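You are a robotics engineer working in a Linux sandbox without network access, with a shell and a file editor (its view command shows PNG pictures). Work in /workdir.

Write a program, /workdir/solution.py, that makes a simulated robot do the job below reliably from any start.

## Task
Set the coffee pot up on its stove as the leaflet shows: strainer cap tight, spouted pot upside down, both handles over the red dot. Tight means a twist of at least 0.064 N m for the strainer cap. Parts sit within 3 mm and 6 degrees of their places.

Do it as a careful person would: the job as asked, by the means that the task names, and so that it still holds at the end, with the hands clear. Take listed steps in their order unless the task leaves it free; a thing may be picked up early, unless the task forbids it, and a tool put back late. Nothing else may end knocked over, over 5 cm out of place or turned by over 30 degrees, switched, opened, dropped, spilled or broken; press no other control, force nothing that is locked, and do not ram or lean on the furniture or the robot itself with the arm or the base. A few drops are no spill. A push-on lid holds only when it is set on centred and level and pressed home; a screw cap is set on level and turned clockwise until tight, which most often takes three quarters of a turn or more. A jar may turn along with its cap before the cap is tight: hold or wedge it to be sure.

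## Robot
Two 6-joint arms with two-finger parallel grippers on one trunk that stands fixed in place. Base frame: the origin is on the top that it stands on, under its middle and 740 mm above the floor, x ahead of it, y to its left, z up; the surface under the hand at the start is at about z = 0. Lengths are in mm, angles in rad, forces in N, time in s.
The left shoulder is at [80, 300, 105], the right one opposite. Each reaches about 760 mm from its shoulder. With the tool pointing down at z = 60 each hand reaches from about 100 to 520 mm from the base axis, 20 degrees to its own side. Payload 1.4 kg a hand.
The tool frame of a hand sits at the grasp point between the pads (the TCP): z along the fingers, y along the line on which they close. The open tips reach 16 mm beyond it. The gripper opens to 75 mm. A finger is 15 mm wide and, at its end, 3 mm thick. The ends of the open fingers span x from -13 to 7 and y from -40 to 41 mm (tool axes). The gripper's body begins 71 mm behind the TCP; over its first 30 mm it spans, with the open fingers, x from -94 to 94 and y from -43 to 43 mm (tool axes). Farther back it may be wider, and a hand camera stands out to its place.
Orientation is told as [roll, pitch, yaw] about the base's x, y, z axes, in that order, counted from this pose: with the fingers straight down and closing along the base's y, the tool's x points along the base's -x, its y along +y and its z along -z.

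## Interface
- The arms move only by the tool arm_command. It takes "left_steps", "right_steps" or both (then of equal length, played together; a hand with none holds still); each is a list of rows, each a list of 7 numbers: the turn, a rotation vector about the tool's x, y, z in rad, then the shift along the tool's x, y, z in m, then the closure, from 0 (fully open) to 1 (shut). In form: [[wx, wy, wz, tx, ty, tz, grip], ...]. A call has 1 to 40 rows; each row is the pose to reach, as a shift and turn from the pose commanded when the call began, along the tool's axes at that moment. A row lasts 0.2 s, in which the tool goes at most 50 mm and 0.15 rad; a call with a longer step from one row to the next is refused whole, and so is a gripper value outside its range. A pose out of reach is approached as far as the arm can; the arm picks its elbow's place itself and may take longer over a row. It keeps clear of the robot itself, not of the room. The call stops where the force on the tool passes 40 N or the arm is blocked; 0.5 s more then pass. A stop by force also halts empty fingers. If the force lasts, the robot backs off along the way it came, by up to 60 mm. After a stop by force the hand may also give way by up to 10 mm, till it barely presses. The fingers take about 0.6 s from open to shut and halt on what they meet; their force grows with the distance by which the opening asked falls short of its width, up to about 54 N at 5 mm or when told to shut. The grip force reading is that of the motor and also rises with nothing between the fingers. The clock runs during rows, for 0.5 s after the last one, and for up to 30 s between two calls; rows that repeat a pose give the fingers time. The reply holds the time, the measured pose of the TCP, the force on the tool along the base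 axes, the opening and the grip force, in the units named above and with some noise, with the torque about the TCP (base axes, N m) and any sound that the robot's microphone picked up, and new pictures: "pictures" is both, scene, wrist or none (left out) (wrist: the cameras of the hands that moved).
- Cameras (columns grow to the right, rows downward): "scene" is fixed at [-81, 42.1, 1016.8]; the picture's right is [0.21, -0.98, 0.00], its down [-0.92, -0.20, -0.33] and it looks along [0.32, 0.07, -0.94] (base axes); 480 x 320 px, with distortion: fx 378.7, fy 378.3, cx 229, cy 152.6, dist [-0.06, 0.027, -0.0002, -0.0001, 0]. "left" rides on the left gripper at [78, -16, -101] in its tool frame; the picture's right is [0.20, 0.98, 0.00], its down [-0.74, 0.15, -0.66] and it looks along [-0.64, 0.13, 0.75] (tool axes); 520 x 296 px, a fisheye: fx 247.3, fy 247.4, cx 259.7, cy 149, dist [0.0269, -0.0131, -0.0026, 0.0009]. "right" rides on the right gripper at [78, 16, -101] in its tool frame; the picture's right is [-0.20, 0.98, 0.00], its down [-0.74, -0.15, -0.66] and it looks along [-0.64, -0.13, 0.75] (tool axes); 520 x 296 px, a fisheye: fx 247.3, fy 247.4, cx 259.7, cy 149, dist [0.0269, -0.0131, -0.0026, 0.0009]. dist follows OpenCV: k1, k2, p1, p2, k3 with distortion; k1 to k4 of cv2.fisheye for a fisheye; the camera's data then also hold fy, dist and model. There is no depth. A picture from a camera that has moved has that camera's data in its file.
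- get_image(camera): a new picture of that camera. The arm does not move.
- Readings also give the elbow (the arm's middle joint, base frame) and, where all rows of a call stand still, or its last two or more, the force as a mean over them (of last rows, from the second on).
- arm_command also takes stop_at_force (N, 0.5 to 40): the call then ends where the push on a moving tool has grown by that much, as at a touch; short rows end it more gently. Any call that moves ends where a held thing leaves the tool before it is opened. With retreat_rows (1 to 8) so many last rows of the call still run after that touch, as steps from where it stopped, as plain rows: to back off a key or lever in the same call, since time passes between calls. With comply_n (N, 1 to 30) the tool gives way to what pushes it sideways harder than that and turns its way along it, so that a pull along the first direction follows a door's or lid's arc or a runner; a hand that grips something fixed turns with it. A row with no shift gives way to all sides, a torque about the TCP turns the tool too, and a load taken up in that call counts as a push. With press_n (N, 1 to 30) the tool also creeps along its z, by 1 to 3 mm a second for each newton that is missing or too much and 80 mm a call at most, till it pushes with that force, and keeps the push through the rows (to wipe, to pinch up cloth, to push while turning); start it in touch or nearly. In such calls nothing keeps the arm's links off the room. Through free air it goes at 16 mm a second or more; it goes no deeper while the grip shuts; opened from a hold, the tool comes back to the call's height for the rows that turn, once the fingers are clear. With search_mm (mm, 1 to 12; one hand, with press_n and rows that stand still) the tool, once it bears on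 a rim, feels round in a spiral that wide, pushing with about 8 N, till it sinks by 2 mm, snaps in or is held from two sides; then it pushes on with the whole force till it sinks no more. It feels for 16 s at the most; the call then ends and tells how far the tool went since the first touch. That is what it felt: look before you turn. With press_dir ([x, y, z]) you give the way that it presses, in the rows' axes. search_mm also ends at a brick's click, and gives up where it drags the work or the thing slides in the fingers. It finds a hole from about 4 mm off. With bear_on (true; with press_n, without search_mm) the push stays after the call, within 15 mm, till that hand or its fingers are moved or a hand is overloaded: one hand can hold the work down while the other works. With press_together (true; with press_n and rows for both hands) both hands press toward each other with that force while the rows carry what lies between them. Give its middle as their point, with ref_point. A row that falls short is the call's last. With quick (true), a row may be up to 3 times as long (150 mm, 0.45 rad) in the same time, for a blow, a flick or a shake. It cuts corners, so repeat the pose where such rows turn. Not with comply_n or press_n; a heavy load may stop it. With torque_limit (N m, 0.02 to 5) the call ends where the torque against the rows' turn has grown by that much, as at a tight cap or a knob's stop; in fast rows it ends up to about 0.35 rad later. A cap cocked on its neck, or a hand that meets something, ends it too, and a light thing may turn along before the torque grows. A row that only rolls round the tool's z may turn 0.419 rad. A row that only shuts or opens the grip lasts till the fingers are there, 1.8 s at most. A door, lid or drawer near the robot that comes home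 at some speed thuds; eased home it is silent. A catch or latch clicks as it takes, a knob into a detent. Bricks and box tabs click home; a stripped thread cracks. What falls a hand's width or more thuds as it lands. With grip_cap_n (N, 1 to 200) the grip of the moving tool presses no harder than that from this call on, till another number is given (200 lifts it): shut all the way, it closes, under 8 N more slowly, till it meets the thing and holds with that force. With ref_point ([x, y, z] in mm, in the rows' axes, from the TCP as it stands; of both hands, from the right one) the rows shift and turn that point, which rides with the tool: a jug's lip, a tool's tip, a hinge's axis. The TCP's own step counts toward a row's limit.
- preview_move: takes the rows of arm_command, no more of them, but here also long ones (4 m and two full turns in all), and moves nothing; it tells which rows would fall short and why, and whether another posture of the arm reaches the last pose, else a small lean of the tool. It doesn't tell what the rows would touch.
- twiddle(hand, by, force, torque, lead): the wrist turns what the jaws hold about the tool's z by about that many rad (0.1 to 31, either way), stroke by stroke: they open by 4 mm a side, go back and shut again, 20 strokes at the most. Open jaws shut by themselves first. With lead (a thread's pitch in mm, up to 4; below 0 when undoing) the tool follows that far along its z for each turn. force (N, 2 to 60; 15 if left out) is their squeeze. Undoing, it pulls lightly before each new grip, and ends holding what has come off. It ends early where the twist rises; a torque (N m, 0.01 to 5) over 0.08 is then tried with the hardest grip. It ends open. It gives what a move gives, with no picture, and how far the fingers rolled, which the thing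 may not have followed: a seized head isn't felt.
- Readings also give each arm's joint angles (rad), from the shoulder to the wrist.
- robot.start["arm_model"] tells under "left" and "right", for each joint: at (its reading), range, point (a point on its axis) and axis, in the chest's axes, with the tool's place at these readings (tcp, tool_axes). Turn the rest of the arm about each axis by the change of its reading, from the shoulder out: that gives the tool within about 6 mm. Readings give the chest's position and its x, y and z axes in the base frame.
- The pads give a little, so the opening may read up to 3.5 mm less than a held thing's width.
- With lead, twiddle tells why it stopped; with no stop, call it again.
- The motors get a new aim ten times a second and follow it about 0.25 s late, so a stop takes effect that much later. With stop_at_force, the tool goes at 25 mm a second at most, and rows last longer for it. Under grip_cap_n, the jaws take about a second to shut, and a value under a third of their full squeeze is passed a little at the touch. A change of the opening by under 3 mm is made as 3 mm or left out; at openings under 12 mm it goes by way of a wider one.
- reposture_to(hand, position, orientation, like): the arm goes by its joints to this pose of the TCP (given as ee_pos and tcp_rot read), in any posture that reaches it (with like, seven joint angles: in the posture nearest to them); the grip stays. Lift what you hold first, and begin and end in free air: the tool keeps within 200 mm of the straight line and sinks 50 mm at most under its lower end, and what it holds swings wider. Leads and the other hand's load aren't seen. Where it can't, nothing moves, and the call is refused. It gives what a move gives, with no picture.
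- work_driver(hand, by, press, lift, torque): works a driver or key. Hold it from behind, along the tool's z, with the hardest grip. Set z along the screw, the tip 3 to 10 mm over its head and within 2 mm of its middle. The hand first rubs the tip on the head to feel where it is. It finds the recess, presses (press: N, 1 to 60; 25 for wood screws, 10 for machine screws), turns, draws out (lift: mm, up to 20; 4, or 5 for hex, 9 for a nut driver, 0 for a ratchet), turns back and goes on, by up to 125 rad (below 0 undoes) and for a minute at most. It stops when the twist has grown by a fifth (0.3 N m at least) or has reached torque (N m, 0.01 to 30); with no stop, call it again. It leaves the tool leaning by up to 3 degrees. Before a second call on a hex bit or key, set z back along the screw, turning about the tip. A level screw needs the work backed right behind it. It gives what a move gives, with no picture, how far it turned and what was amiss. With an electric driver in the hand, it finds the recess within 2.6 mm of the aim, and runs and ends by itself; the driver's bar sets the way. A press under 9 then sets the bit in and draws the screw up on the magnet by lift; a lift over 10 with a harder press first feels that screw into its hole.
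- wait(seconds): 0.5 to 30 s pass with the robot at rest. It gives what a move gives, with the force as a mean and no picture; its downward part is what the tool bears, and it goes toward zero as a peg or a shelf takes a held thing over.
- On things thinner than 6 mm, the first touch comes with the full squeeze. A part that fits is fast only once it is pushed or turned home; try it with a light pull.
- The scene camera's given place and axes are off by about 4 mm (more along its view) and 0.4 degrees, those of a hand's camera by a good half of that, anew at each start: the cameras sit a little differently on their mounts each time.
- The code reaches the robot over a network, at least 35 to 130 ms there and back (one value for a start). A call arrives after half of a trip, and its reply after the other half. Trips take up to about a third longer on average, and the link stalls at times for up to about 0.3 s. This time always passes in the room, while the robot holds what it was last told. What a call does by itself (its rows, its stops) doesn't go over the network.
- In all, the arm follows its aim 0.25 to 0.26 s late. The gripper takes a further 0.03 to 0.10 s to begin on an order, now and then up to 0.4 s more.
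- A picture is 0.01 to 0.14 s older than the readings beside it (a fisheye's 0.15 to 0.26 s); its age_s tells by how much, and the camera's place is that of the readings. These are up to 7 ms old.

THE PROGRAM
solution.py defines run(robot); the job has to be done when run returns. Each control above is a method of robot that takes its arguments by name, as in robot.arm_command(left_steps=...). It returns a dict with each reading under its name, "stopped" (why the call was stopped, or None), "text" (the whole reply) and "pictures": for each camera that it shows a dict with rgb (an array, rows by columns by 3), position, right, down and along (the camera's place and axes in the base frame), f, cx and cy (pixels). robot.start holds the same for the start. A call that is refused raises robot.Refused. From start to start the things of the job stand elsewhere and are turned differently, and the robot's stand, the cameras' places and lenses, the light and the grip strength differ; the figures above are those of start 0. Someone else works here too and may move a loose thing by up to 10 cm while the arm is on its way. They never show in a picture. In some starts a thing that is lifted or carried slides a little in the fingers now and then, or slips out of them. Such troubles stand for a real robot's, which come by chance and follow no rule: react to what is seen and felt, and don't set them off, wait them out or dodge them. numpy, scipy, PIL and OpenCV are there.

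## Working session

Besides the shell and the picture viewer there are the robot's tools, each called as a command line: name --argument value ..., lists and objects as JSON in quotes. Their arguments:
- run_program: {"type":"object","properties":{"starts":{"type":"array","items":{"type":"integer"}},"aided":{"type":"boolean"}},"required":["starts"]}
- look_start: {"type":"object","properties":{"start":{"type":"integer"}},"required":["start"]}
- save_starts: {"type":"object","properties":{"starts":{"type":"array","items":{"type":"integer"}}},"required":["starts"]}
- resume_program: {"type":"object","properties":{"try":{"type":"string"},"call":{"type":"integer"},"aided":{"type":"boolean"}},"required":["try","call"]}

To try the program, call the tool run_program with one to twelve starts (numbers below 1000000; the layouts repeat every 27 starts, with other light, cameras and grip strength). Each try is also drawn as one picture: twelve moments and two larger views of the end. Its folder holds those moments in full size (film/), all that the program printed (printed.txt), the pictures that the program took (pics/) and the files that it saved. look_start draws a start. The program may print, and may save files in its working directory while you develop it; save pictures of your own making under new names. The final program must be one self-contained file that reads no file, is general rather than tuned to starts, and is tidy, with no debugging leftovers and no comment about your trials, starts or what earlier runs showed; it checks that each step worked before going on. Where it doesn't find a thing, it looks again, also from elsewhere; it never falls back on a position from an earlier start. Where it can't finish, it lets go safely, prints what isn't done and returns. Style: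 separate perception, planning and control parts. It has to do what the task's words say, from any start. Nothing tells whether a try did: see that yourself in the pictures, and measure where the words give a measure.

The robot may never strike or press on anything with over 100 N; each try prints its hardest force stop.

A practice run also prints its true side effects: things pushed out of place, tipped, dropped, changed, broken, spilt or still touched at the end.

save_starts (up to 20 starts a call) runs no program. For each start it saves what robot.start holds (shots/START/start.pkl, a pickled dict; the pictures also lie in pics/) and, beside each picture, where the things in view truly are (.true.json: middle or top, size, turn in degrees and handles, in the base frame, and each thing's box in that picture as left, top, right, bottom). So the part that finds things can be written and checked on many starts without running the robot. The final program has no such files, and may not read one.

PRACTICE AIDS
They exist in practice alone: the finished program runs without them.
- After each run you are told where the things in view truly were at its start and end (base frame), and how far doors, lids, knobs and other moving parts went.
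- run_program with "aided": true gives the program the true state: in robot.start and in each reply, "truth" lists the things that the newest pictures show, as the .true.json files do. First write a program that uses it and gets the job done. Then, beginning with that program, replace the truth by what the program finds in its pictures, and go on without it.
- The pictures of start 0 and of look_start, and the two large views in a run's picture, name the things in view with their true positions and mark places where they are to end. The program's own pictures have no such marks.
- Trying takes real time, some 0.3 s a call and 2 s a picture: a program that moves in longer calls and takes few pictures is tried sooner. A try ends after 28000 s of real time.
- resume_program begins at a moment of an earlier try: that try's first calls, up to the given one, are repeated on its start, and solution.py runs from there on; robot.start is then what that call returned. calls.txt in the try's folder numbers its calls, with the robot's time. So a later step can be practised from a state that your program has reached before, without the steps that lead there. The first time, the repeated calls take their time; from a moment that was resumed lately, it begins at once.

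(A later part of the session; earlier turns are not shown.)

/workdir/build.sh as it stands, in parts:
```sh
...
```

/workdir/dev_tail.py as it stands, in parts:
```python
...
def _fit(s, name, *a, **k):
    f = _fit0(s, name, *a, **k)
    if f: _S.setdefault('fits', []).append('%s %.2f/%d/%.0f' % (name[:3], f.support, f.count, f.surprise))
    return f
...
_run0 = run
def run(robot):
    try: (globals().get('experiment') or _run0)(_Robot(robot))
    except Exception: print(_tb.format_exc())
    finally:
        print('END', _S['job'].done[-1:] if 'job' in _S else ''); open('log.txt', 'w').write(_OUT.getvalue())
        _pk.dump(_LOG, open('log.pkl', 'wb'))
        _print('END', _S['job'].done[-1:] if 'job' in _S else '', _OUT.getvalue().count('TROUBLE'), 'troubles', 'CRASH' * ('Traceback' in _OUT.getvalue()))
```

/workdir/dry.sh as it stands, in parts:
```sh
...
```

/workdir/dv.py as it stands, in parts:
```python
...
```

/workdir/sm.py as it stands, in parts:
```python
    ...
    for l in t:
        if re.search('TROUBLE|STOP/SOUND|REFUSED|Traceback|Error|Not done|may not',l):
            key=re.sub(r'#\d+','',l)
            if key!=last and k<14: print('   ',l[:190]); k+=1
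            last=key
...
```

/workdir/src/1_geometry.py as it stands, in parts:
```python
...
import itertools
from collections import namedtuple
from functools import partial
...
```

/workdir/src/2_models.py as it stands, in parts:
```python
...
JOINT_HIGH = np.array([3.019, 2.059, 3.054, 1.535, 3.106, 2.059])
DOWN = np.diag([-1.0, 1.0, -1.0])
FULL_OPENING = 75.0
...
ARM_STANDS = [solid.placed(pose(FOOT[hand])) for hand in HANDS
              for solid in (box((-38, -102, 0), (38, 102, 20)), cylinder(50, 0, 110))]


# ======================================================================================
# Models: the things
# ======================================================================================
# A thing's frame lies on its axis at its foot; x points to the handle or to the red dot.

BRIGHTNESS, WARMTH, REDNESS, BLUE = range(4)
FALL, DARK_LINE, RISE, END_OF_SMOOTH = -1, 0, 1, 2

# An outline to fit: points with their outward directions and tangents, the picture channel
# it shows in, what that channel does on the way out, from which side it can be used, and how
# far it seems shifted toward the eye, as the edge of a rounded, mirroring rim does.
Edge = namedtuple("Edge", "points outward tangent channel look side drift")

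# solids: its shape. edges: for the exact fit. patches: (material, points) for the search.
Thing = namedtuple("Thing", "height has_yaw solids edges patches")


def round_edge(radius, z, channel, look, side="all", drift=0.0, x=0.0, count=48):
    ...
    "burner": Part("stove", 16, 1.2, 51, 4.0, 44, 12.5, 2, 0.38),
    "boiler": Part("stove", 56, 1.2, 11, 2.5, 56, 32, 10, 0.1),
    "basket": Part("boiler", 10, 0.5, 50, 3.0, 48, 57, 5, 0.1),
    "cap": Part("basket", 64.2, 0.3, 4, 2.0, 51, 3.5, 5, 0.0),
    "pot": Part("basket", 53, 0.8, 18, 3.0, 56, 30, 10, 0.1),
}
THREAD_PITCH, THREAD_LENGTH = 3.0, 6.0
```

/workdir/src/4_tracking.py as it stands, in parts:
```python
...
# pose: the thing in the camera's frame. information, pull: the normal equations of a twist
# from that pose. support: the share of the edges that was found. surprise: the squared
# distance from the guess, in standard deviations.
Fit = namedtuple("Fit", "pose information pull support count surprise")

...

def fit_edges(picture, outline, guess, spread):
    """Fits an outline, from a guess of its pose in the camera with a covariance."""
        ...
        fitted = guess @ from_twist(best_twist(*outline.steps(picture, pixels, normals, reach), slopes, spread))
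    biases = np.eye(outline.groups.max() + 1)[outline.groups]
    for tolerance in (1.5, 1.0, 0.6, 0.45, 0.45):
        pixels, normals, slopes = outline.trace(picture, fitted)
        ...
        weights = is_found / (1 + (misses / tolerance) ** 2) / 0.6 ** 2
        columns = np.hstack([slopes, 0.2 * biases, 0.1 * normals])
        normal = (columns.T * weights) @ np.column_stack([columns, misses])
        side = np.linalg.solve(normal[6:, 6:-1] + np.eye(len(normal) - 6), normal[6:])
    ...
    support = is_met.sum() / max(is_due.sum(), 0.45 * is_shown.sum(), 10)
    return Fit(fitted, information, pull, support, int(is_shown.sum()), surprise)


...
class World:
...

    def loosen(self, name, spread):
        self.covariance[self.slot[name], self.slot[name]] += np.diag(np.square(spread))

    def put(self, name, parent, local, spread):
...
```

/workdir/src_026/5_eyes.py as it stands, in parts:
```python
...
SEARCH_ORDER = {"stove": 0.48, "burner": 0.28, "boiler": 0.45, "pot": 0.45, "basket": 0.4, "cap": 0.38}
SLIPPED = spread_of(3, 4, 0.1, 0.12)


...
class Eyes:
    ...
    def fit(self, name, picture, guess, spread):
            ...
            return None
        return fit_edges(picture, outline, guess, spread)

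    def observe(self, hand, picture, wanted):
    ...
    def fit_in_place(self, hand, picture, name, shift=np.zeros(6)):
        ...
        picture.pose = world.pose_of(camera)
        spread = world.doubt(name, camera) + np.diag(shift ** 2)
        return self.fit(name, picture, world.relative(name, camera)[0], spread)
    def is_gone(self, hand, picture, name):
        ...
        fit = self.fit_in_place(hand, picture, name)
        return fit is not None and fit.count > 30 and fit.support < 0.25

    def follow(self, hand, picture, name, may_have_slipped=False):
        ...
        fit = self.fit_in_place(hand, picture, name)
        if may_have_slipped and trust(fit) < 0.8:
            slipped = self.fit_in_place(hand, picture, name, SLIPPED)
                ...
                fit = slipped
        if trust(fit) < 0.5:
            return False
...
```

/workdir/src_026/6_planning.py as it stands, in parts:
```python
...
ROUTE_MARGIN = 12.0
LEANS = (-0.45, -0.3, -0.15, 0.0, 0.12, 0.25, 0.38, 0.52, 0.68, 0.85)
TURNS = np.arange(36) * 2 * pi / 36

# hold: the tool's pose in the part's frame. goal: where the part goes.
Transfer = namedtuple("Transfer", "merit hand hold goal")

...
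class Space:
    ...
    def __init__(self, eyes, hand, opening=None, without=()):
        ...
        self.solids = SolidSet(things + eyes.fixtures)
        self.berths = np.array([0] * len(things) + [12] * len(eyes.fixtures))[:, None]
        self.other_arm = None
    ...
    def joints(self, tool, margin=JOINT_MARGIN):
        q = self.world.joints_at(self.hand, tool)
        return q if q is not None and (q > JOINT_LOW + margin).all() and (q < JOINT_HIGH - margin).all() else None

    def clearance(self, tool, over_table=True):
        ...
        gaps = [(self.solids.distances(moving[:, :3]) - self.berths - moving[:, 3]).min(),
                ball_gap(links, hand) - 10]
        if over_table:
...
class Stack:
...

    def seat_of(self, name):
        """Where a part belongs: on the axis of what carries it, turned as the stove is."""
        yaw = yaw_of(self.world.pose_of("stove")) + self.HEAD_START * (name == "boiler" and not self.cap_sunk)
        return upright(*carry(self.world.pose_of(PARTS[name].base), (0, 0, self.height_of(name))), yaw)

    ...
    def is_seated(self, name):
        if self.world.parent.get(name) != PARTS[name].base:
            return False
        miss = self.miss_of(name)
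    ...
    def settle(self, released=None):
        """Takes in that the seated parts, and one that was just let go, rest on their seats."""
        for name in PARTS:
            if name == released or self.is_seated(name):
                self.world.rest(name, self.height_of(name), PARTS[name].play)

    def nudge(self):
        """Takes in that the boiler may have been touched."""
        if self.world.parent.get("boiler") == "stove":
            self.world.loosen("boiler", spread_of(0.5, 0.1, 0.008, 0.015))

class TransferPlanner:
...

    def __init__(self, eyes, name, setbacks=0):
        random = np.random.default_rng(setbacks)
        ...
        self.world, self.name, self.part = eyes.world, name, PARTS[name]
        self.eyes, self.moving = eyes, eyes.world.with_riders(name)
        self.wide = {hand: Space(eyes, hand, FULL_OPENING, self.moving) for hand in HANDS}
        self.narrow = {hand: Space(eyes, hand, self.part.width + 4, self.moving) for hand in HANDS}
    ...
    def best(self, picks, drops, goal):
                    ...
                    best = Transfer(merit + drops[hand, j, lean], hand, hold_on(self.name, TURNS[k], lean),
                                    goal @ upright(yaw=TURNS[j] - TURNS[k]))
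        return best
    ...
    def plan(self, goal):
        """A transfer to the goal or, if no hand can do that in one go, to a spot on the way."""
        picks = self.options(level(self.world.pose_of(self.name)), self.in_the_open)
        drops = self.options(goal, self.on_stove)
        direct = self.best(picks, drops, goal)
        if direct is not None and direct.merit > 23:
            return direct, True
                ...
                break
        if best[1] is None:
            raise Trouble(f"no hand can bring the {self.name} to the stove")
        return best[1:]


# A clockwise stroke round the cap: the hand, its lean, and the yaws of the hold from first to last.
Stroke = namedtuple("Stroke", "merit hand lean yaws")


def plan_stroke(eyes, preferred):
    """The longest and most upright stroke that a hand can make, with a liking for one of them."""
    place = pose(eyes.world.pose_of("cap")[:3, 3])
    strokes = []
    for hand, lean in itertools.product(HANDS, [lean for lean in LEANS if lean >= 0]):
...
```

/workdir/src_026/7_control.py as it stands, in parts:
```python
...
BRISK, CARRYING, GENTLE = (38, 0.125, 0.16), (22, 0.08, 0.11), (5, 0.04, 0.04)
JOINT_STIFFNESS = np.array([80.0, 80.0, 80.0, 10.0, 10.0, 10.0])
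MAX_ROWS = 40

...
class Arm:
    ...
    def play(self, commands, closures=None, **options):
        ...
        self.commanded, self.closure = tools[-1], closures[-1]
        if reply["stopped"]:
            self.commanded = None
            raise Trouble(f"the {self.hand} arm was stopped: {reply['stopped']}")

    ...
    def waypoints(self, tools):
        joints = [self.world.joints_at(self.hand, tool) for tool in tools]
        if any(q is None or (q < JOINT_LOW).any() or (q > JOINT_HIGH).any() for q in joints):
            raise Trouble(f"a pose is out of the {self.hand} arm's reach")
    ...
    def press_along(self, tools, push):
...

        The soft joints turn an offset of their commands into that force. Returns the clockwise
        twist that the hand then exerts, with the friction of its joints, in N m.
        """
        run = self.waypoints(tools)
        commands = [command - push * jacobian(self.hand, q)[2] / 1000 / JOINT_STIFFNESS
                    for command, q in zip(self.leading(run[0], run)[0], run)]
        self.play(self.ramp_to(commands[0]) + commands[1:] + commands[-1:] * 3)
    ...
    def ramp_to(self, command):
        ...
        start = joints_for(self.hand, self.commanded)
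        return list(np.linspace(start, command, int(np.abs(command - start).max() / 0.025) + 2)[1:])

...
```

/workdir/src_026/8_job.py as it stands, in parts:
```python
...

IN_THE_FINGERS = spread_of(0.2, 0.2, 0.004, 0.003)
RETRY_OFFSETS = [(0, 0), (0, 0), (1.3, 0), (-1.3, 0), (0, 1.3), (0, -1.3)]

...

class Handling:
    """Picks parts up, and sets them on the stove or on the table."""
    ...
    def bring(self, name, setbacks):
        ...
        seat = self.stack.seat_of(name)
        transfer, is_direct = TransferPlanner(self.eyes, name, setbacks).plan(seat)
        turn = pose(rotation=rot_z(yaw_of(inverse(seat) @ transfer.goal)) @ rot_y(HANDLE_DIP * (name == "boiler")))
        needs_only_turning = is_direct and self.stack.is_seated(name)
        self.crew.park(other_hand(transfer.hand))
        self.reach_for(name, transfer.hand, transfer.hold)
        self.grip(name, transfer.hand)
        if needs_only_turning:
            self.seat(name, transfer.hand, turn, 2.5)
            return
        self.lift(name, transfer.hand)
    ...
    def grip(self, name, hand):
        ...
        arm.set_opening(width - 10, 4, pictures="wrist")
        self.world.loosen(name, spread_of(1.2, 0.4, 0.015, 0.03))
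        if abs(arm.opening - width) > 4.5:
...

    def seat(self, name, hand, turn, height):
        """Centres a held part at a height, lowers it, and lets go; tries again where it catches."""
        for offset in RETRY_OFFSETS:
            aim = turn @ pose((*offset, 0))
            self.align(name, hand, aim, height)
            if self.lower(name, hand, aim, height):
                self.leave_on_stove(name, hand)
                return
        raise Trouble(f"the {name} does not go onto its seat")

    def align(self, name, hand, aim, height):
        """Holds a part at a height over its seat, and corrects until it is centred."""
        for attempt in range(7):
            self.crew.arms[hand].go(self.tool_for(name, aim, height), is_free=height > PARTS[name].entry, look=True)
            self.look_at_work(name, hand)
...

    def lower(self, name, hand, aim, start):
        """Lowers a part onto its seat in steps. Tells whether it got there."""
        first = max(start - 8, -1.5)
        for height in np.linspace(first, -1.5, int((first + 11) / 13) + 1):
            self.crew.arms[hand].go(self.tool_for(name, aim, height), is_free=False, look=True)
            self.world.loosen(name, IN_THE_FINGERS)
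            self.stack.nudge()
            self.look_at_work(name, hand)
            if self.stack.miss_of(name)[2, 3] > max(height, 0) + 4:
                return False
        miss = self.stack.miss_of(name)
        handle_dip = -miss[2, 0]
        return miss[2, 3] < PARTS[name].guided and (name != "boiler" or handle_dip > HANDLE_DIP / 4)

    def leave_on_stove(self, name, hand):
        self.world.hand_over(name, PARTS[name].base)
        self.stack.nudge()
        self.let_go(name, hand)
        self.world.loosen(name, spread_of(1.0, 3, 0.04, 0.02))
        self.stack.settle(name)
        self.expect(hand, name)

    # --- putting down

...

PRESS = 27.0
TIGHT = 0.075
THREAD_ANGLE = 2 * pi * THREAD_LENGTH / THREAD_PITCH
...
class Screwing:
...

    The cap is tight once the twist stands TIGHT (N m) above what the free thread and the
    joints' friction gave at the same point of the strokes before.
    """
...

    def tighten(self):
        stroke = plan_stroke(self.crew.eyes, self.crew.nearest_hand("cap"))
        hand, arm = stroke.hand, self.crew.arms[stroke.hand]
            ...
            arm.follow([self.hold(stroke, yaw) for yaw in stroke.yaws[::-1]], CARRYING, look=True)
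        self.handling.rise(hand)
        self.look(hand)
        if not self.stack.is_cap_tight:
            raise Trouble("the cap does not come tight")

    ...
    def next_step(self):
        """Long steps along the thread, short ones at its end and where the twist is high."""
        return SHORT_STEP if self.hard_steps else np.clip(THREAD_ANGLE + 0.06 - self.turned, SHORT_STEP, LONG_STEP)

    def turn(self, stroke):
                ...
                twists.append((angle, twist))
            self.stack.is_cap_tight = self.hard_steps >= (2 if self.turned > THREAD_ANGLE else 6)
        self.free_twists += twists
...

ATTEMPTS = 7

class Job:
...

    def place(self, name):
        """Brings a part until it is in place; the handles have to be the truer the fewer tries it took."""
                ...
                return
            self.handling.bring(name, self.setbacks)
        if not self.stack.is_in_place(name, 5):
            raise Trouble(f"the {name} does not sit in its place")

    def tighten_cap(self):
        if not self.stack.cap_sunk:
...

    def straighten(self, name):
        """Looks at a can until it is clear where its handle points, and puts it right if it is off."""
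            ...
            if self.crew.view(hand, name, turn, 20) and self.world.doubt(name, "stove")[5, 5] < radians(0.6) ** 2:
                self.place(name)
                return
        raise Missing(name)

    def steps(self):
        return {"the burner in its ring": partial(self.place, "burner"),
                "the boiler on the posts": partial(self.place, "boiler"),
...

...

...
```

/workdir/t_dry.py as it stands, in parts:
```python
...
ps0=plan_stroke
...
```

```bash
cd /workdir && cp -r src src_027 && python3 - <<'E'
from ed import *
# ---- keep-out
sub(M,'''              for solid in (box((-38, -102, 0), (38, 102, 20)), cylinder(50, 0, 110))]
''','''              for solid in (box((-38, -102, 0), (38, 102, 20)), cylinder(50, 0, 110))]
MAST_SET, OPEN_FINGERS = SolidSet(MAST), finger_balls(FULL_OPENING)


def mast_gap(hand, q):
    """The gap between arm and mast as the robot reckons it; it follows no command without one."""
    if q[0] < 0.7:
        return np.inf
    balls = arm_balls(hand, q, OPEN_FINGERS)[2:]
    return (MAST_SET.distances(balls[:, :3]) - balls[:, 3]).min()


def press_offset(hand, q, push):
    """The offset of the commands that makes the soft joints press straight down with a force."""
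    return -push * jacobian(hand, q)[2] / 1000 / JOINT_STIFFNESS


def is_in_range(q, margin=0.0):
    return q is not None and (q > JOINT_LOW + margin).all() and (q < JOINT_HIGH - margin).all()
''')
sub(M,'''DOWN = np.diag''','''JOINT_STIFFNESS = np.array([80.0, 80.0, 80.0, 10.0, 10.0, 10.0])
DOWN = np.diag''')
sub(C,'''JOINT_STIFFNESS = np.array([80.0, 80.0, 80.0, 10.0, 10.0, 10.0])
''','')
sub(M,'THREAD_PITCH, THREAD_LENGTH = 3.0, 6.0\n','''THREAD_PITCH, THREAD_LENGTH = 3.0, 6.0

# Pressed down this hard, the basket and the boiler do not turn along with the cap.
PRESS = 27.0
''')
sub(M,'"boiler": Part("stove", 56, 1.2, 11, 2.5,','"boiler": Part("stove", 56, 1.2, 11, 4.0,')
sub(M,'"cap": Part("basket", 64.2, 0.3, 4, 2.0,','"cap": Part("basket", 64.2, 0.3, 4, 2.3,')
sub(J,'PRESS = 27.0\n','')
sub(PL,'''        return q if q is not None and (q > JOINT_LOW + margin).all() and (q < JOINT_HIGH - margin).all() else None''','''        return q if is_in_range(q, margin) else None''')
sub(PL,'''                ball_gap(links, hand) - 10]''','''                ball_gap(links, hand) - 10, mast_gap(self.hand, q)]''')
sub(C,'''any(q is None or (q < JOINT_LOW).any() or (q > JOINT_HIGH).any() for q in joints)''','''not all(map(is_in_range, joints))''')
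sub(C,'''        commands = [command - push * jacobian(self.hand, q)[2] / 1000 / JOINT_STIFFNESS
                    for command, q in zip(self.leading(run[0], run)[0], run)]''','''        commands = [command + press_offset(self.hand, q, push) for command, q in zip(self.leading(run[0], run)[0], run)]''')
sub(C,'''        The soft joints turn an offset of their commands into that force. Returns the clockwise
        twist that the hand then exerts, with the friction of its joints, in N m.''','''        Returns the clockwise twist that the hand then exerts, with the friction of its joints, in N m.''')
sub(C,'''        if reply["stopped"]:
            self.commanded = None
            raise Trouble(f"the {self.hand} arm was stopped: {reply['stopped']}")''','''        if reply["stopped"] or "out of reach" in reply["text"]:
            self.commanded = None
            raise Trouble(f"the {self.hand} arm was stopped: {reply['stopped'] or 'out of reach'}")''')
sub(C,'''int(np.abs(command - start).max() / 0.025) + 2)[1:])''','''min(int(np.abs(command - start).max() / 0.025), 25) + 2)[1:])''')
between(PL,'def plan_stroke',None,'''def can_press(space, tool):
    """Whether the open hand has room at a pose and over it, and the arm can be told to press there."""
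    q = space.joints(tool, 0.12)
    if q is None or min(space.clearance(tool), space.clearance(raised(tool, 25))) < 7:
        return False
    command = q + press_offset(space.hand, q, PRESS)
    balls = arm_balls(space.hand, command, OPEN_FINGERS)
    return is_in_range(command, 0.06) and min(mast_gap(space.hand, command), ball_gap(balls[:7], balls[13:])) > 10


def plan_stroke(eyes, preferred, setbacks):
    """The longest and most upright stroke that a hand can make, with a liking for one of them."""
    place, random = pose(eyes.world.pose_of("cap")[:3, 3]), np.random.default_rng(setbacks)
    strokes = []
    for hand, lean in itertools.product(HANDS, [lean for lean in LEANS if lean >= 0]):
        space = Space(eyes, hand, FULL_OPENING, ["cap"])
        is_free = [can_press(space, place @ hold_on("cap", yaw, lean)) for yaw in TURNS]
        liking = 4 * (hand == preferred) - 12 * lean + random.uniform(0, 3 * setbacks)
        for first in range(len(TURNS)):
            longest = max(17 - 2 * setbacks, 6)
            count = next((n for n in range(longest) if not is_free[first - n]), longest)
            yaws = TURNS[first] - TURNS[:count]
            if count > 2:
                off_middle = abs(space.joints(place @ hold_on("cap", yaws.mean(), lean))[5])
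                strokes.append(Stroke(count - off_middle + liking, hand, lean, yaws))
    if not strokes:
        raise Trouble("no hand can turn the cap")
    return max(strokes, key=lambda stroke: stroke.merit)

''')
# ---- estimator
sub(T,'''# from that pose. support: the share of the edges that was found. surprise: the squared
# distance from the guess, in standard deviations.
Fit = namedtuple("Fit", "pose information pull support count surprise")''','''# from that pose. support: the share of the edges that was found. surprise: the squared
# distance from the guess, in standard deviations. slopes: how a twist moves the edge points.
Fit = namedtuple("Fit", "pose information pull support surprise slopes")''')
sub(T,'''    biases = np.eye(outline.groups.max() + 1)[outline.groups]
''','')
sub(T,'''        columns = np.hstack([slopes, 0.2 * biases, 0.1 * normals])
''','''        columns = np.hstack([slopes, edge_biases(outline.groups, normals)])
''')
sub(T,'''def fit_edges(''','''def edge_biases(groups, normals):
    """How far, in pixels, each edge as a whole may seem grown, shifted or flattened."""
    x, y = normals.T
    shapes = np.column_stack([0.25 * np.ones_like(x), 0.15 * normals, 0.2 * (x * x - y * y), 0.4 * x * y])
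    return np.hstack([shapes * (groups == group)[:, None] for group in np.unique(groups)] + [0.1 * normals])


def fit_edges(''')
sub(T,'''    return Fit(fitted, information, pull, support, int(is_shown.sum()), surprise)
''','''    return Fit(fitted, information, pull, support, surprise, slopes[is_shown])


def pixels_between(fit, other):
    """How far apart two fits of a thing lay the greater part of its edges."""
    return np.percentile(np.abs(fit.slopes @ to_twist(inverse(fit.pose) @ other.pose)), 80)
''')
sub(T,'''    def loosen(self, name, spread):
        self.covariance[self.slot[name], self.slot[name]] += np.diag(np.square(spread))
''','''    def slack(self, name, spread):
        """The covariance of a small move. A held thing makes it along and about the tool's axes."""
        is_held = name in THINGS and self.parent[name] in HANDS
        change = adjoint(inverse(self.value[name])) if is_held else np.eye(6)
        return change * np.square(spread) @ change.T

    def loosen(self, name, spread):
        self.covariance[self.slot[name], self.slot[name]] += self.slack(name, spread)
''')
sub(EY,'''SLIPPED = spread_of(3, 4, 0.1, 0.12)
''','''
# How a thing may move unnoticed, and from how many pixels on that is believed.
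SLID_IN_FINGERS, PUSHED_ON_SEAT = (np.array([2.5, 0.3, 3, 0.015, 0.1, 0.06]), 1.0), (spread_of(3, 4, 0.1, 0.12), 2.0)
''')
sub(EY,'world.doubt(name, camera) + np.diag(shift ** 2)','world.doubt(name, camera) + world.slack(name, shift)')
sub(EY,'fit.count > 30','len(fit.slopes) > 30')
sub(EY,'''        return fit_edges(picture, outline, guess, spread)
''','''        fit = fit_edges(picture, outline, guess, spread)
        return fit if len(fit.slopes) else None
''')
between(EY,'        if may_have_slipped and trust(fit) < 0.8:','        if trust(fit) < 0.5:','''        if may_have_slipped and fit is not None and trust(fit) < 0.8:
            shift, least = SLID_IN_FINGERS if self.world.parent[name] in HANDS else PUSHED_ON_SEAT
            shifted = self.fit_in_place(hand, picture, name, shift)
            if trust(shifted) > max(trust(fit) + 0.2, 0.65):
                if trust(fit) == 0 or pixels_between(fit, shifted) > least:
                    self.world.loosen(name, shift)
                    fit = shifted
                elif trust(fit) < 0.5:
                    return True
''')
# ---- stack
sub(PL,'''    def seat_of(self, name):''','''    def height_over_table(self, name):
        return self.height_of(name) + self.height_over_table(PARTS[name].base) if name in PARTS else 0.0

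    def seat_of(self, name):''')
sub(PL,'''        return upright(*carry(self.world.pose_of(PARTS[name].base), (0, 0, self.height_of(name))), yaw)''','''        x, y, _ = carry(self.world.pose_of(PARTS[name].base), (0, 0, self.height_of(name)))
        return upright(x, y, self.height_over_table(name), yaw)''')
sub(PL,'''            if name == released or self.is_seated(name):''','''            if name == released or (name, released) == ("basket", "cap") or self.is_seated(name):''')
sub(PL,'''        """Takes in that the seated parts, and one that was just let go, rest on their seats."""''','''        """Takes in that the seated parts, and those that were just let go, rest on their seats."""''')
sub(PL,'''    def nudge(self):
        """Takes in that the boiler may have been touched."""
        if self.world.parent.get("boiler") == "stove":
            self.world.loosen("boiler", spread_of(0.5, 0.1, 0.008, 0.015))''','''    def nudge(self, strength=1.0):
        """Takes in that the boiler may have been touched."""
        if self.world.parent.get("boiler") == "stove":
            self.world.loosen("boiler", strength * spread_of(0.5, 0.1, 0.008, 0.015))

    def is_boiler_upset(self):
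        return self.world.parent.get("boiler") == "stove" and not self.is_seated("boiler")''')
# ---- handling
sub(J,'''IN_THE_FINGERS = spread_of(0.2, 0.2, 0.004, 0.003)
''','''# How a part may move as it is gripped, and afterwards, along and about the tool's axes.
AT_THE_GRIP = np.array([0.4, 1.3, 0.3, 0.008, 0.005, 0.02])
IN_THE_FINGERS = np.array([0.15, 0.05, 0.15, 0.001, 0.004, 0.002])
''')
sub(J,'self.world.loosen(name, spread_of(1.2, 0.4, 0.015, 0.03))','self.world.loosen(name, AT_THE_GRIP)')
sub(J,'''        needs_only_turning = is_direct and self.stack.is_seated(name)
''','''        is_seated, is_near = self.stack.is_seated(name), norm(self.stack.miss_of(name)[:3, 3]) < 10
''')
sub(J,'''        if needs_only_turning:
            self.seat(name, transfer.hand, turn, 2.5)
''','''        if is_direct and is_near:
            self.seat(name, transfer.hand, turn, 2.5 if is_seated else min(PARTS[name].entry, 11) + 3)
''')
between(J,'    def seat(self','    def align','''    def seat(self, name, hand, turn, height):
        """Centres a held part at a height, lowers it, and lets go; tries again where it catches."""
        for count, offset in enumerate(RETRY_OFFSETS, 1):
            aim = turn @ pose((*offset, 0))
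            self.align(name, hand, aim, height)
            above = self.crew.arms[hand].tool
            # A cap that has caught the thread would take the basket with it, so it is never carried off.
            if self.lower(name, hand, aim, height) or (name == "cap" and count == len(RETRY_OFFSETS)):
                self.leave_on_stove(name, hand)
                return
            self.back_out(name, hand, above)
        raise Trouble(f"the {name} does not go onto its seat")

''')
between(J,'    def lower(self','    def leave_on_stove','''    def lower(self, name, hand, aim, start):
        """Lowers a part onto its seat in steps. Tells whether it got there."""
        for height in descent(min(start, PARTS[name].entry)):
            self.crew.arms[hand].go(self.tool_for(name, aim, height), is_free=False, look=True)
            self.world.loosen(name, IN_THE_FINGERS)
            self.stack.nudge()
            self.look_at_work(name, hand)
            miss = self.stack.miss_of(name)
            if miss[2, 3] > max(height, 0) + 4 or (height > 0 and self.stack.is_boiler_upset()):
                return False
        handle_dip = -miss[2, 0]
        return miss[2, 3] < PARTS[name].guided and (name != "boiler" or handle_dip > HANDLE_DIP / 4)

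    def back_out(self, name, hand, above):
        """Goes up again by the way it came, and checks that the boiler still stands."""
        self.crew.arms[hand].go(above, is_free=False, look=True)
        self.stack.nudge(4)
        self.look_at_work(name, hand)
        self.stack.settle()
        if self.stack.is_boiler_upset():
            raise Trouble("the boiler has been pushed off its seat")

''')
sub(J,'''class Handling:''','''def descent(entry):
    """The heights of a part on its way down: close together where it may catch, the last under its seat."""
    last = -1.5
    heights = [height for height in (entry - 5, entry - 11) if height > last + 3]
    return heights + list(np.linspace(entry - 11, last, int(max(entry - 11, 0) / 13) + 2)[1:])


class Handling:''')
# ---- screwing
sub(J,'''    def tighten(self):
        stroke = plan_stroke(self.crew.eyes, self.crew.nearest_hand("cap"))''','''    def tighten(self, setbacks):
        stroke = plan_stroke(self.crew.eyes, self.crew.nearest_hand("cap"), setbacks)
        self.turned = THREAD_ANGLE * self.stack.cap_sunk / THREAD_LENGTH''')
sub(J,'''        self.handling.rise(hand)
        self.look(hand)
        if not''','''        self.handling.rise(hand)
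        self.world.loosen("cap", spread_of(0, 2, 0, 0))
        self.look(hand)
        if not''')
sub(J,'''        """Long steps along the thread, short ones at its end and where the twist is high."""
        return SHORT_STEP if self.hard_steps else np.clip(''','''        """Long steps along the thread, short ones at its end."""
        return np.clip(''')
sub(J,'''self.hard_steps >= (2 if self.turned > THREAD_ANGLE else 6)''','''self.hard_steps >= 2 and self.turned > THREAD_ANGLE + SHORT_STEP''')
sub(J,'''    The cap is tight once the twist stands TIGHT (N m) above what the free thread and the
    joints' friction gave at the same point of the strokes before.''','''    The cap is tight once it has run the thread's length and the twist stands TIGHT (N m) above
    what the free thread and the joints' friction gave at the same point of the strokes before.''')
# ---- job
between(J,'ATTEMPTS = 7','    def place(','''ATTEMPTS = 8

Step = namedtuple("Step", "words is_done do")


class Job:
    def __init__(self, robot):
        self.crew = Crew(robot)
        self.world, self.eyes, self.stack = self.crew.world, self.crew.eyes, Stack(self.crew.world)
        self.survey, self.handling = Survey(self.crew), Handling(self.crew, self.stack)
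        self.screwing = Screwing(self.handling)
        self.setbacks = 0
        self.straight = set()

''')
between(J,'    def tighten_cap','    def straighten','''    def is_cap_on(self):
        return self.world.parent.get("cap") == "basket" and (self.stack.cap_sunk > 1 or self.stack.is_seated("cap"))

    def place_cap(self):
        self.stack.cap_sunk, self.stack.is_cap_tight = 0.0, False
        self.place("cap")

    def tighten_cap(self):
        self.straight.clear()
        self.screwing.tighten(self.setbacks)

''')
sub(J,'''                self.place(name)
                return
        raise Missing(name)''','''                self.place(name)
                self.straight.add(name)
                return
        raise Missing(name)''')
sub(J,'''            self.handling.bring(name, self.setbacks)
''','''            self.straight.discard(name)
            self.handling.bring(name, self.setbacks)
''')
between(J,'    def steps(self)','    def free_hands','''    def steps(self):
        def placing(words, name):
            return Step(words, partial(self.stack.is_seated, name), partial(self.place, name))

        def aiming(name):
            return Step(f"the {name}'s handle over the dot", lambda: name in self.straight, partial(self.straighten, name))

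        return [placing("the burner in its ring", "burner"),
                placing("the boiler on the posts", "boiler"),
                placing("the basket in the boiler", "basket"),
                Step("the cap on the basket", self.is_cap_on, self.place_cap),
                Step("the cap tight", lambda: self.stack.is_cap_tight, self.tighten_cap),
                aiming("boiler"),
                placing("the pot on top", "pot"),
                aiming("pot")]

    def open_steps(self):
        return [step for step in self.steps() if not step.is_done()]

''')
between(J,'    def attempt(self','def run(robot)','''    def work(self):
        """Does the first step that is open, again and again. After a setback it first frees the
        hands and finds what is lost."""
        attempts = Counter()
        while self.open_steps() and max(attempts.values(), default=0) < ATTEMPTS:
            words = "looking"
            try:
                self.free_hands()
                self.survey.complete()
                for step in self.open_steps()[:1]:
                    words, self.setbacks = step.words, attempts[step.words]
                    checkpoint(self, words)
                    attempts[words] += 1
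                    step.do()
                self.stack.settle()
            except Trouble as trouble:
                print("Setback:", trouble)
                attempts["looking"] += words == "looking"
                if isinstance(trouble, Missing) and self.world.parent.get(trouble.name) not in HANDS:
                    self.eyes.confirmed.discard(trouble.name)

    def run(self):
        self.survey.scan_scene(self.crew.robot.start["pictures"])
        self.work()
        if self.open_steps():
            print("Not done:", "; ".join(step.words for step in self.open_steps()))
        try:
            self.free_hands()
            for hand in HANDS:
                self.crew.park(hand)
        except Trouble as trouble:
            print("The hands may not be clear:", trouble)


''')
sub(G,'from collections import namedtuple','from collections import Counter, namedtuple')
sub(PL,'''        if self.world.parent.get(name) != PARTS[name].base:
            return False''','''        if self.world.parent.get(name) != PARTS[name].base:
            return False''')
D='/workdir/dev_tail.py'
sub(D,'f.support, f.count,','f.support, len(f.slopes),')
sub(D,"_S['job'].done[-1:] if 'job' in _S else ''","[s.words for s in _S['job'].open_steps()][:1] if 'job' in _S else ''",0)
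sub('/workdir/t_dry.py','def plan_stroke(e,p):\n    s=ps0(e,p)','def plan_stroke(e,p,k):\n    s=ps0(e,p,k)')
E
python3 -c "
from lib import *
for e in (51,11,50,4,18,2.5,14): print(e,np.round(descent(e),1))"; ./dry.sh $(seq 0 26)
```

```text
51 [46.  40.  29.6 19.2  8.9 -1.5]
11 [ 6.  -1.5]
50 [45.  39.  28.9 18.8  8.6 -1.5]
4 [-1.5]
18 [13.   7.  -1.5]
2.5 [-1.5]
14 [ 9.   3.  -1.5]
 0 st(211,  46) 10s  bur:r0.38/34 boi:l0.12/32 bas:l0.38/30 cap:l0.25/31 [screw l l0.12 15] pot:l-0.30/24 {2.1s} {0.8s}
 1 st(145,  70) 7s  bur:l0.38/34 boi:l0.12/34 bas:l0.38/30 cap:l0.38/28 [screw l l0.12 15] pot:l0.38/30
 2 st(181,   7) 6s  bur:r0.38/34 boi:l0.12/32 bas:l0.38/30 cap:l0.25/31 [screw l l0.25 15] pot:r0.52/26
 3 st(367, 227) 8s  (noview l boi) (noview l boi) bur:l0.38/34 boi:r0.38/30 boi:l0.12/34 bas:l0.25/27 cap:l0.25/31 [screw l l0.25 15] pot:r0.12/30 pot:l0.38/28
 4 st(122,-119) 13s  bur:l0.38/34 boi:l0.25/31 bas:l0.38/28 cap:l0.38/28 [screw r l0.12 12] pot:r0.38/22 (noview r pot) (noview r pot) (noview r pot)
 5 st(172,  92) 7s  bur:l0.38/34 boi:l0.12/34 bas:l0.38/30 cap:l0.25/31 [screw l l0.12 15] pot:r0.12/33 pot:l0.25/30
 6 st(275,  -2) 6s  bur:l0.38/34 boi:l0.12/30 {0.7s} bas:l0.38/30 cap:l0.25/30 [screw l l0.38 14] pot:l0.52/27
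 7 st(178, -13) 7s  bur:r0.38/34 boi:l0.12/34 bas:r0.38/30 cap:l0.25/31 [screw l l0.25 15] pot:r0.25/27
 8 st(225,  -1) 8s  bur:r0.38/29 boi:r0.12/34 bas:l0.25/27 cap:r0.12/29 [screw r l0.25 15] pot:l0.38/29
 9 st(136, -63) 6s  (noview l boi) (noview l boi) bur:r0.38/34 boi:r0.52/24 bas:l0.38/30 cap:l0.25/30 [screw r l0.12 15] pot:r0.38/30
10 st(295,-420) 5s  (noview l sto) (noview l sto) (noview l sto) bur:r0.38/34 boi:r0.12/34 bas:r0.38/30 cap:r0.25/31 [screw r l0.12 16] pot:r0.52/28
11 st(197,  33) 7s  bur:l0.38/34 boi:l0.12/34 bas:l0.38/30 cap:l0.25/31 [screw l l0.25 16] pot:r0.38/27
12 st(182,  53) 6s  bur:l0.38/34 boi:l0.12/30 bas:r0.38/28 cap:l0.25/31 [screw l l0.12 16] pot:l0.38/30
13 st(305, 168) 12s  bur:l0.38/34 boi:l0.12/34 bas:l0.38/30 cap:l-0.15/24 
    route left m12 [ -1.98 140.18  44.5   -0.87  -0.15] c-3 (solid 19/27 at [ 60. 300.  10.] ball 32: 8) -> [ -0.48 277.17 167.7    2.14  -0.15] c14 (solid 11/27 at [305. 168. 125.] ball 29: 18)
 {2.7s} [screw l l0.12 15] pot:l0.38/27
14 st(355,-102) 9s  {0.7s} {0.9s} {2.4s} bur:l0.38/30 boi:r0.25/32 bas:r0.38/30 cap:r0.25/31 [screw r l0.25 14] pot:r0.38/26
15 st(218,   8) 7s  bur:l0.38/34 boi:l0.12/32 bas:l0.38/30 cap:l0.25/31 [screw l l0.25 15] pot:r0.52/25
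16 st(197,-174) 8s  bur:l0.38/34 boi:l0.38/30 bas:l0.52/27 cap:l0.52/26 [screw r l0.12 12] pot:l0.25/31 pot:r0.38/27 (noview r pot) (noview r pot) (noview r pot) {0.8s}
17 st(352,  53) 6s  bur:l0.38/28 boi:l0.12/32 bas:l0.38/30 cap:l0.25/30 [screw l l0.52 15] pot:l0.38/28
18 st(198,  31) 6s  bur:l0.38/34 boi:l0.12/34 bas:l0.38/30 cap:l-0.15/25 [screw l l0.25 16] pot:r0.38/30
19 st(194,  -9) 7s  bur:l0.38/34 boi:l0.12/32 bas:l0.38/30 cap:l0.25/31 [screw l l0.25 14] pot:r0.25/27
20 st(213,  98) 13s  bur:l0.38/34 boi:l0.00/27 boi:l0.12/33 bas:l0.38/30 cap:l0.25/31 [screw l l0.12 16] pot:l0.38/28
21 st(152,  67) 68s  (noview l cap) (noview l cap) bur:r0.38/34 boi:l0.12/34 bas:l0.38/30 
    !!Setback: no hand can bring the cap to the stove
    !!Not done: the cap on the basket; the cap tight; the boiler's handle ov
22 st(278, 187) 7s  {0.7s} bur:l0.38/34 boi:l0.25/32 bas:l0.38/30 cap:l0.25/31 [screw l l0.12 15] pot:l0.12/31 pot:l0.25/30
23 st(285, -78) 7s  bur:r0.38/34 boi:l0.25/28 bas:r0.38/30 cap:l0.38/28 [screw r l0.25 16] pot:r0.25/32 pot:l0.52/28
24 st(227,  31) 7s  bur:l0.38/34 boi:l0.12/34 bas:l0.38/30 cap:l0.25/30 [screw l l0.25 15] pot:r0.12/33 pot:l0.38/30
25 st(239, 179) 6s  bur:l0.52/29 boi:l0.12/28 bas:l0.38/30 cap:l0.25/31 [screw l l0.12 14] pot:l0.38/30
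26 st(200,  13) 6s  bur:l0.38/34 boi:l0.12/32 bas:r0.38/30 cap:l0.25/31 [screw l l0.25 15] pot:r0.38/30
```

```bash
cd /workdir && python3 - <<'E'
from lib import *
ims=[]
for i in (21,48,13,18):
    s,T=shot(i); print(i,{k:v.round(1).tolist() for k,v in T.items()})
    ims.append(cv2.resize(np.asarray(s['pictures']['scene']['rgb'])[...,::-1],None,fx=1.5,fy=1.5,interpolation=cv2.INTER_CUBIC))
cv2.imwrite('v/a.png',grid(ims,2))
E
```

```text
21 {'stove': [152.7, 67.4, 0.1], 'burner': [308.0, 139.0, 0.2], 'boiler': [390.2, 360.1, -0.1], 'basket': [307.0, 222.0, -2.3], 'pot': [366.5, -123.4, 1.7], 'cap': [155.0, 299.0, 1.1], 'leaflet': [580.0, 65.0, -1.7]}
48 {'stove': [152.7, 67.4, 0.1], 'burner': [308.0, 139.0, 0.2], 'boiler': [390.2, 360.1, -0.1], 'basket': [307.0, 222.0, -2.3], 'pot': [366.5, -123.4, 1.7], 'cap': [155.0, 299.0, 1.1], 'leaflet': [580.0, 65.0, -1.7]}
13 {'stove': [305.4, 168.2, 1.3], 'burner': [379.0, 50.0, -0.9], 'boiler': [158.1, 459.7, 2.9], 'basket': [277.0, 350.0, 1.6], 'pot': [273.1, -102.6, 0.8], 'cap': [7.0, 172.0, -0.8], 'leaflet': [573.0, 175.0, -1.5]}
18 {'stove': [198.3, 31.9, 1.2], 'burner': [293.0, -137.0, -2.2], 'boiler': [279.6, 448.5, -2.5], 'basket': [419.0, 414.0, 1.9], 'pot': [352.5, -292.8, 0.1], 'cap': [129.0, 200.0, 1.9], 'leaflet': [624.0, 87.0, -1.9]}
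```

View /workdir/v/a.png

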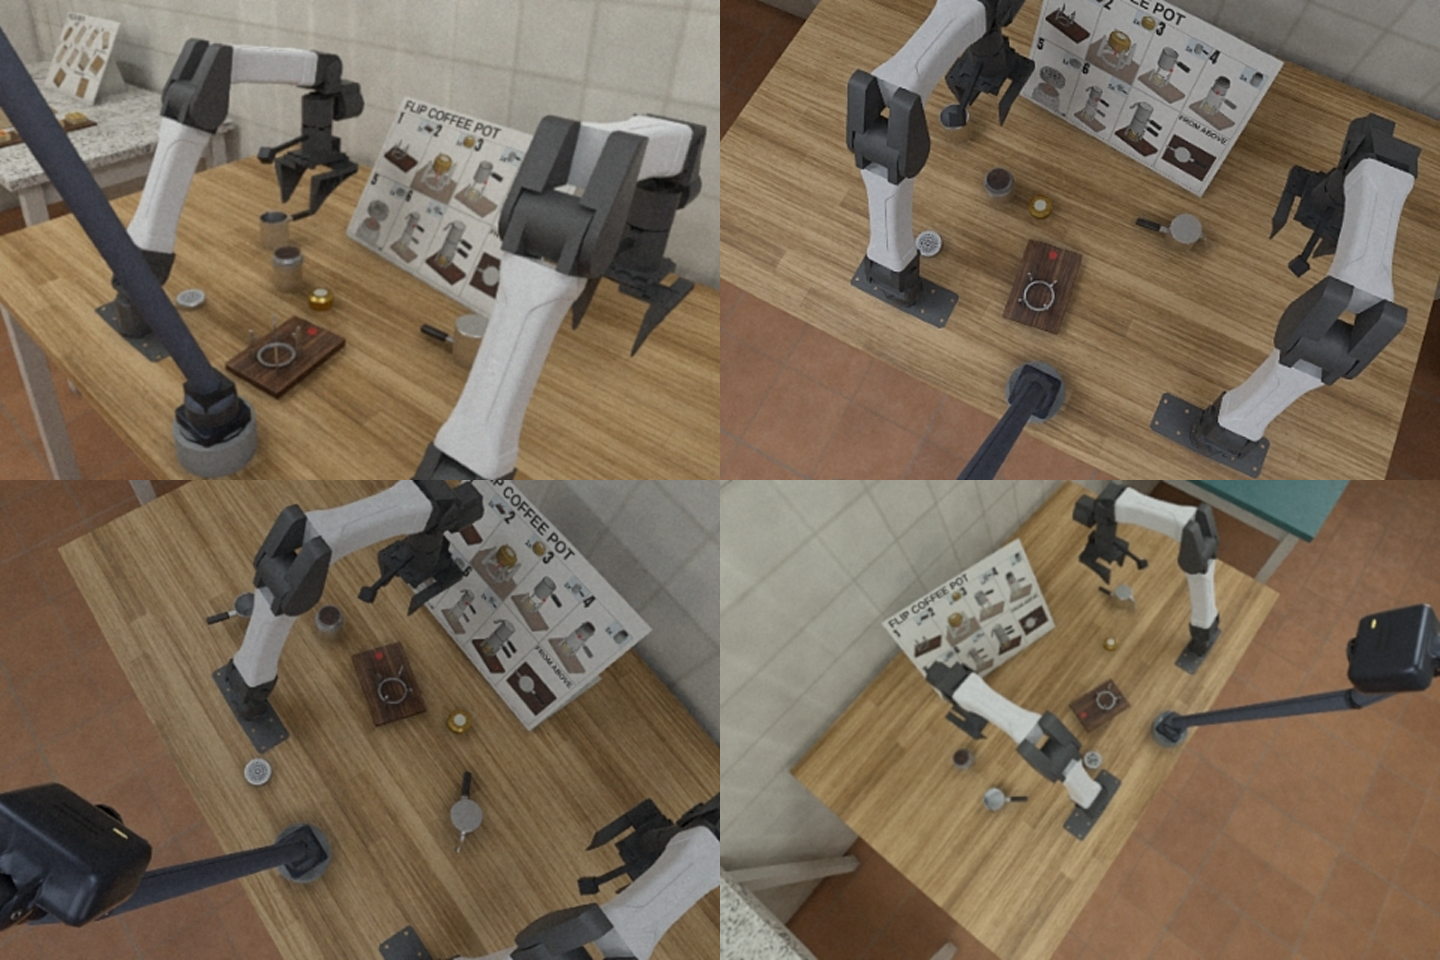

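```bash
cd /workdir && cat > t_21.py <<'E'
from lib import *
class R: Refused=KeyError
s,T=shot(21); r=R(); r.start=s; job=Job(r)
for n in THINGS: job.world.put(n,None,upright(*T[n][:2],0,T[n][2]),on_table(1,.01))
out=[]
for h in HANDS:
  sp=Space(job.eyes,h,62,['cap'])
  for k,yaw in enumerate(TURNS):
    for lean in (-.6,-.45,-.3,-.15,0,.12,.25,.38,.52,.68,.85,1.0):
        t=upright(155,299)@hold_on('cap',yaw,lean); q=sp.joints(t,0.04)
        if q is None: continue
        b=arm_balls(h,q,sp.fingers,t); d=sp.solids.distances(b[2:,:3])-b[2:,3]; i,j=np.unravel_index(d.argmin(),d.shape)
        sg=ball_gap(b[:7],b[13:]); out.append((min(d.min(),sg),h,np.degrees(yaw).round(),lean,d.min().round(),i,j+2,sg.round(),(b[13:,2]-b[13:,3]).min().round(1),q.round(2)))
for h in HANDS:
  for o in sorted([o for o in out if o[1]==h],key=lambda o:-o[0])[:10]: print(*o[1:])
E
python3 t_21.py
```

```text
left 50.0 -0.3 17.0 20 33 17.0 3.5 [-0.43 -0.17  2.52  1.07  1.44  0.42]
left 50.0 -0.6 17.0 20 33 18.0 3.5 [-0.52  0.17  2.39  1.15  1.37  0.3 ]
left 50.0 -0.45 17.0 20 33 16.0 3.5 [-0.48  0.    2.45  1.11  1.4   0.36]
left 60.0 -0.45 13.0 20 33 20.0 3.5 [-0.58 -0.03  2.49  1.1   1.37  0.43]
left 60.0 -0.6 13.0 20 33 22.0 3.5 [-0.62  0.14  2.43  1.14  1.34  0.36]
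left 40.0 -0.6 21.0 20 33 13.0 3.5 [-0.41  0.2   2.35  1.17  1.41  0.24]
left 70.0 -0.6 11.0 20 33 21.0 3.5 [-0.73  0.1   2.47  1.12  1.3   0.41]
left 70.0 -0.45 11.0 20 33 11.0 3.5 [-0.68 -0.08  2.53  1.09  1.34  0.5 ]
left 40.0 -0.15 17.0 20 27 10.0 3.4 [-0.29 -0.32  2.56  1.04  1.51  0.4 ]
left 80.0 -0.6 9.0 20 57 11.0 3.5 [-0.85  0.05  2.52  1.1   1.27  0.47]
right 130.0 1.0 16.0 20 99 220.0 -18.4 [ 1.24  0.98  1.03  0.46  0.76 -0.74]
right 120.0 1.0 9.0 20 99 229.0 -18.4 [ 1.26  0.88  1.25  0.2   0.9  -0.54]
right 140.0 1.0 9.0 9 27 200.0 -18.4 [ 1.22  1.2   0.57  0.88  0.66 -0.98]
right 130.0 0.85 2.0 20 99 207.0 3.4 [ 1.27  1.08  0.74  0.76  0.89 -0.8 ]
right 110.0 1.0 2.0 20 99 232.0 -18.4 [ 1.29  0.81  1.4   0.03  1.05 -0.37]
right 120.0 0.85 -3.0 20 99 219.0 3.4 [ 1.29  0.95  1.01  0.51  1.   -0.6 ]
right 100.0 1.0 -4.0 20 99 233.0 -18.4 [ 1.33  0.76  1.49 -0.08  1.23 -0.23]
right 110.0 0.85 -7.0 20 99 225.0 3.4 [ 1.32  0.88  1.17  0.34  1.13 -0.43]
right 100.0 0.85 -8.0 20 99 228.0 3.4 [ 1.35  0.83  1.27  0.24  1.28 -0.27]
right 90.0 1.0 -8.0 20 99 234.0 -18.4 [ 1.37  0.74  1.55 -0.14  1.4  -0.11]
```

```bash
cd /workdir && python3 - <<'E'
from ed import *
sub(PL,'[0] * len(things) + [12] * len(eyes.fixtures)','[0] * len(things) + [5 if solid in ARM_STANDS else 12 for solid in eyes.fixtures]')
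sub(PL,'''# hold: the tool's pose in the part's frame. goal: where the part goes.
Transfer = namedtuple("Transfer", "merit hand hold goal")''','''# hold: the tool's pose in the part's frame. goal: where the part goes. opening: of the fingers on the way in.
Transfer = namedtuple("Transfer", "merit hand hold goal opening")''')
sub(PL,'def __init__(self, eyes, name, setbacks=0):','def __init__(self, eyes, name, setbacks, opening):')
sub(PL,'''self.eyes, self.moving = eyes, eyes.world.with_riders(name)''','''self.eyes, self.moving, self.opening = eyes, eyes.world.with_riders(name), opening''')
sub(PL,'Space(eyes, hand, FULL_OPENING, self.moving)','Space(eyes, hand, opening, self.moving)')
sub(PL,'goal @ upright(yaw=TURNS[j] - TURNS[k]))','goal @ upright(yaw=TURNS[j] - TURNS[k]), self.opening)')
sub(PL,'''        """A transfer to the goal or, if no hand can do that in one go, to a spot on the way."""''','''        """A transfer to the goal or, if no hand can do that in one go, to a spot on the way.

        Returns it, or None, and whether it leads to the goal.
        """''')
sub(PL,'''        if direct is not None and direct.merit > 23:''','''        if not picks or (direct is not None and direct.merit > 23):''')
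sub(PL,'''        if best[1] is None:
            raise Trouble(f"no hand can bring the {self.name} to the stove")
        return best[1:]
''','''        return best[1:]


def plan_transfer(eyes, name, goal, setbacks):
    """Plans with the fingers wide open or, where there is no room for that, just wide enough."""
    for opening in (FULL_OPENING, PARTS[name].width + 10):
        transfer, is_direct = TransferPlanner(eyes, name, setbacks, opening).plan(goal)
        if transfer is not None:
            return transfer, is_direct
    raise Trouble(f"no hand can bring the {name} to the stove")
''')
sub(PL,'LEANS = (-0.45,','LEANS = (-0.6, -0.45,')
sub(J,'TransferPlanner(self.eyes, name, setbacks).plan(seat)','plan_transfer(self.eyes, name, seat, setbacks)')
sub(J,'''        self.reach_for(name, transfer.hand, transfer.hold)
''','''        if transfer.opening < FULL_OPENING:
            self.crew.arms[transfer.hand].set_opening(transfer.opening)
        self.reach_for(name, transfer.hand, transfer.hold)
''')
E
./dry.sh 21 13 18 0
```

```text
21 st(152,  67) 15s  (noview l cap) (noview l cap) bur:r0.38/34 boi:l0.12/34 bas:l0.38/30 cap:l-0.45/16 [screw l l0.12 15] pot:r0.38/25
13 st(305, 168) 6s  bur:l0.38/34 boi:l0.12/34 bas:l0.38/30 cap:l0.12/24 [screw l l0.12 15] pot:l0.38/27
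18 st(198,  31) 7s  bur:l0.38/34 boi:l0.12/34 bas:l0.38/30 cap:l-0.30/25 [screw l l0.25 16] pot:r0.38/30
 0 st(211,  46) 10s  bur:r0.38/34 boi:l0.12/32 bas:l0.38/30 cap:l0.25/31 [screw l l0.12 15] pot:l-0.30/24 {2.0s} {0.8s}
```

```bash
cd /workdir && python3 - <<'E'
from ed import *
D='/workdir/dev_tail.py'
sub(D,'''    finally:
''','''    finally:
        try:
            T = _S['truth']; T.update(_truth(t) for t in robot.get_image(camera='scene').get('truth') or [] if 'foot_top_z' in t)
            if 'stove' in T: print('FINAL', ' '.join('%s %.1f/%.0f/y%.0f/t%.0f' % (n[:3], norm(T[n][:2] - T['stove'][:2]), T[n][2], wrap(radians(T[n][3] - T['stove'][3])) * 57.3 * THINGS[n].has_yaw, T[n][4]) for n in PARTS if n in T), 'calls', _S['n'])
        except Exception as x: print('nofinal', x)
''')
sub('/workdir/sm.py',"'TROUBLE|STOP/SOUND|REFUSED|Traceback|Error|Not done|may not'","'TROUBLE|STOP/SOUND|REFUSED|Traceback|Error|Not done|may not|FINAL'")
sub('/workdir/sm.py',"if key!=last and k<14:","if key!=last and (k<10 or 'FINAL' in l):")
E
./build.sh dev
```

```text
2396 solution.py
```

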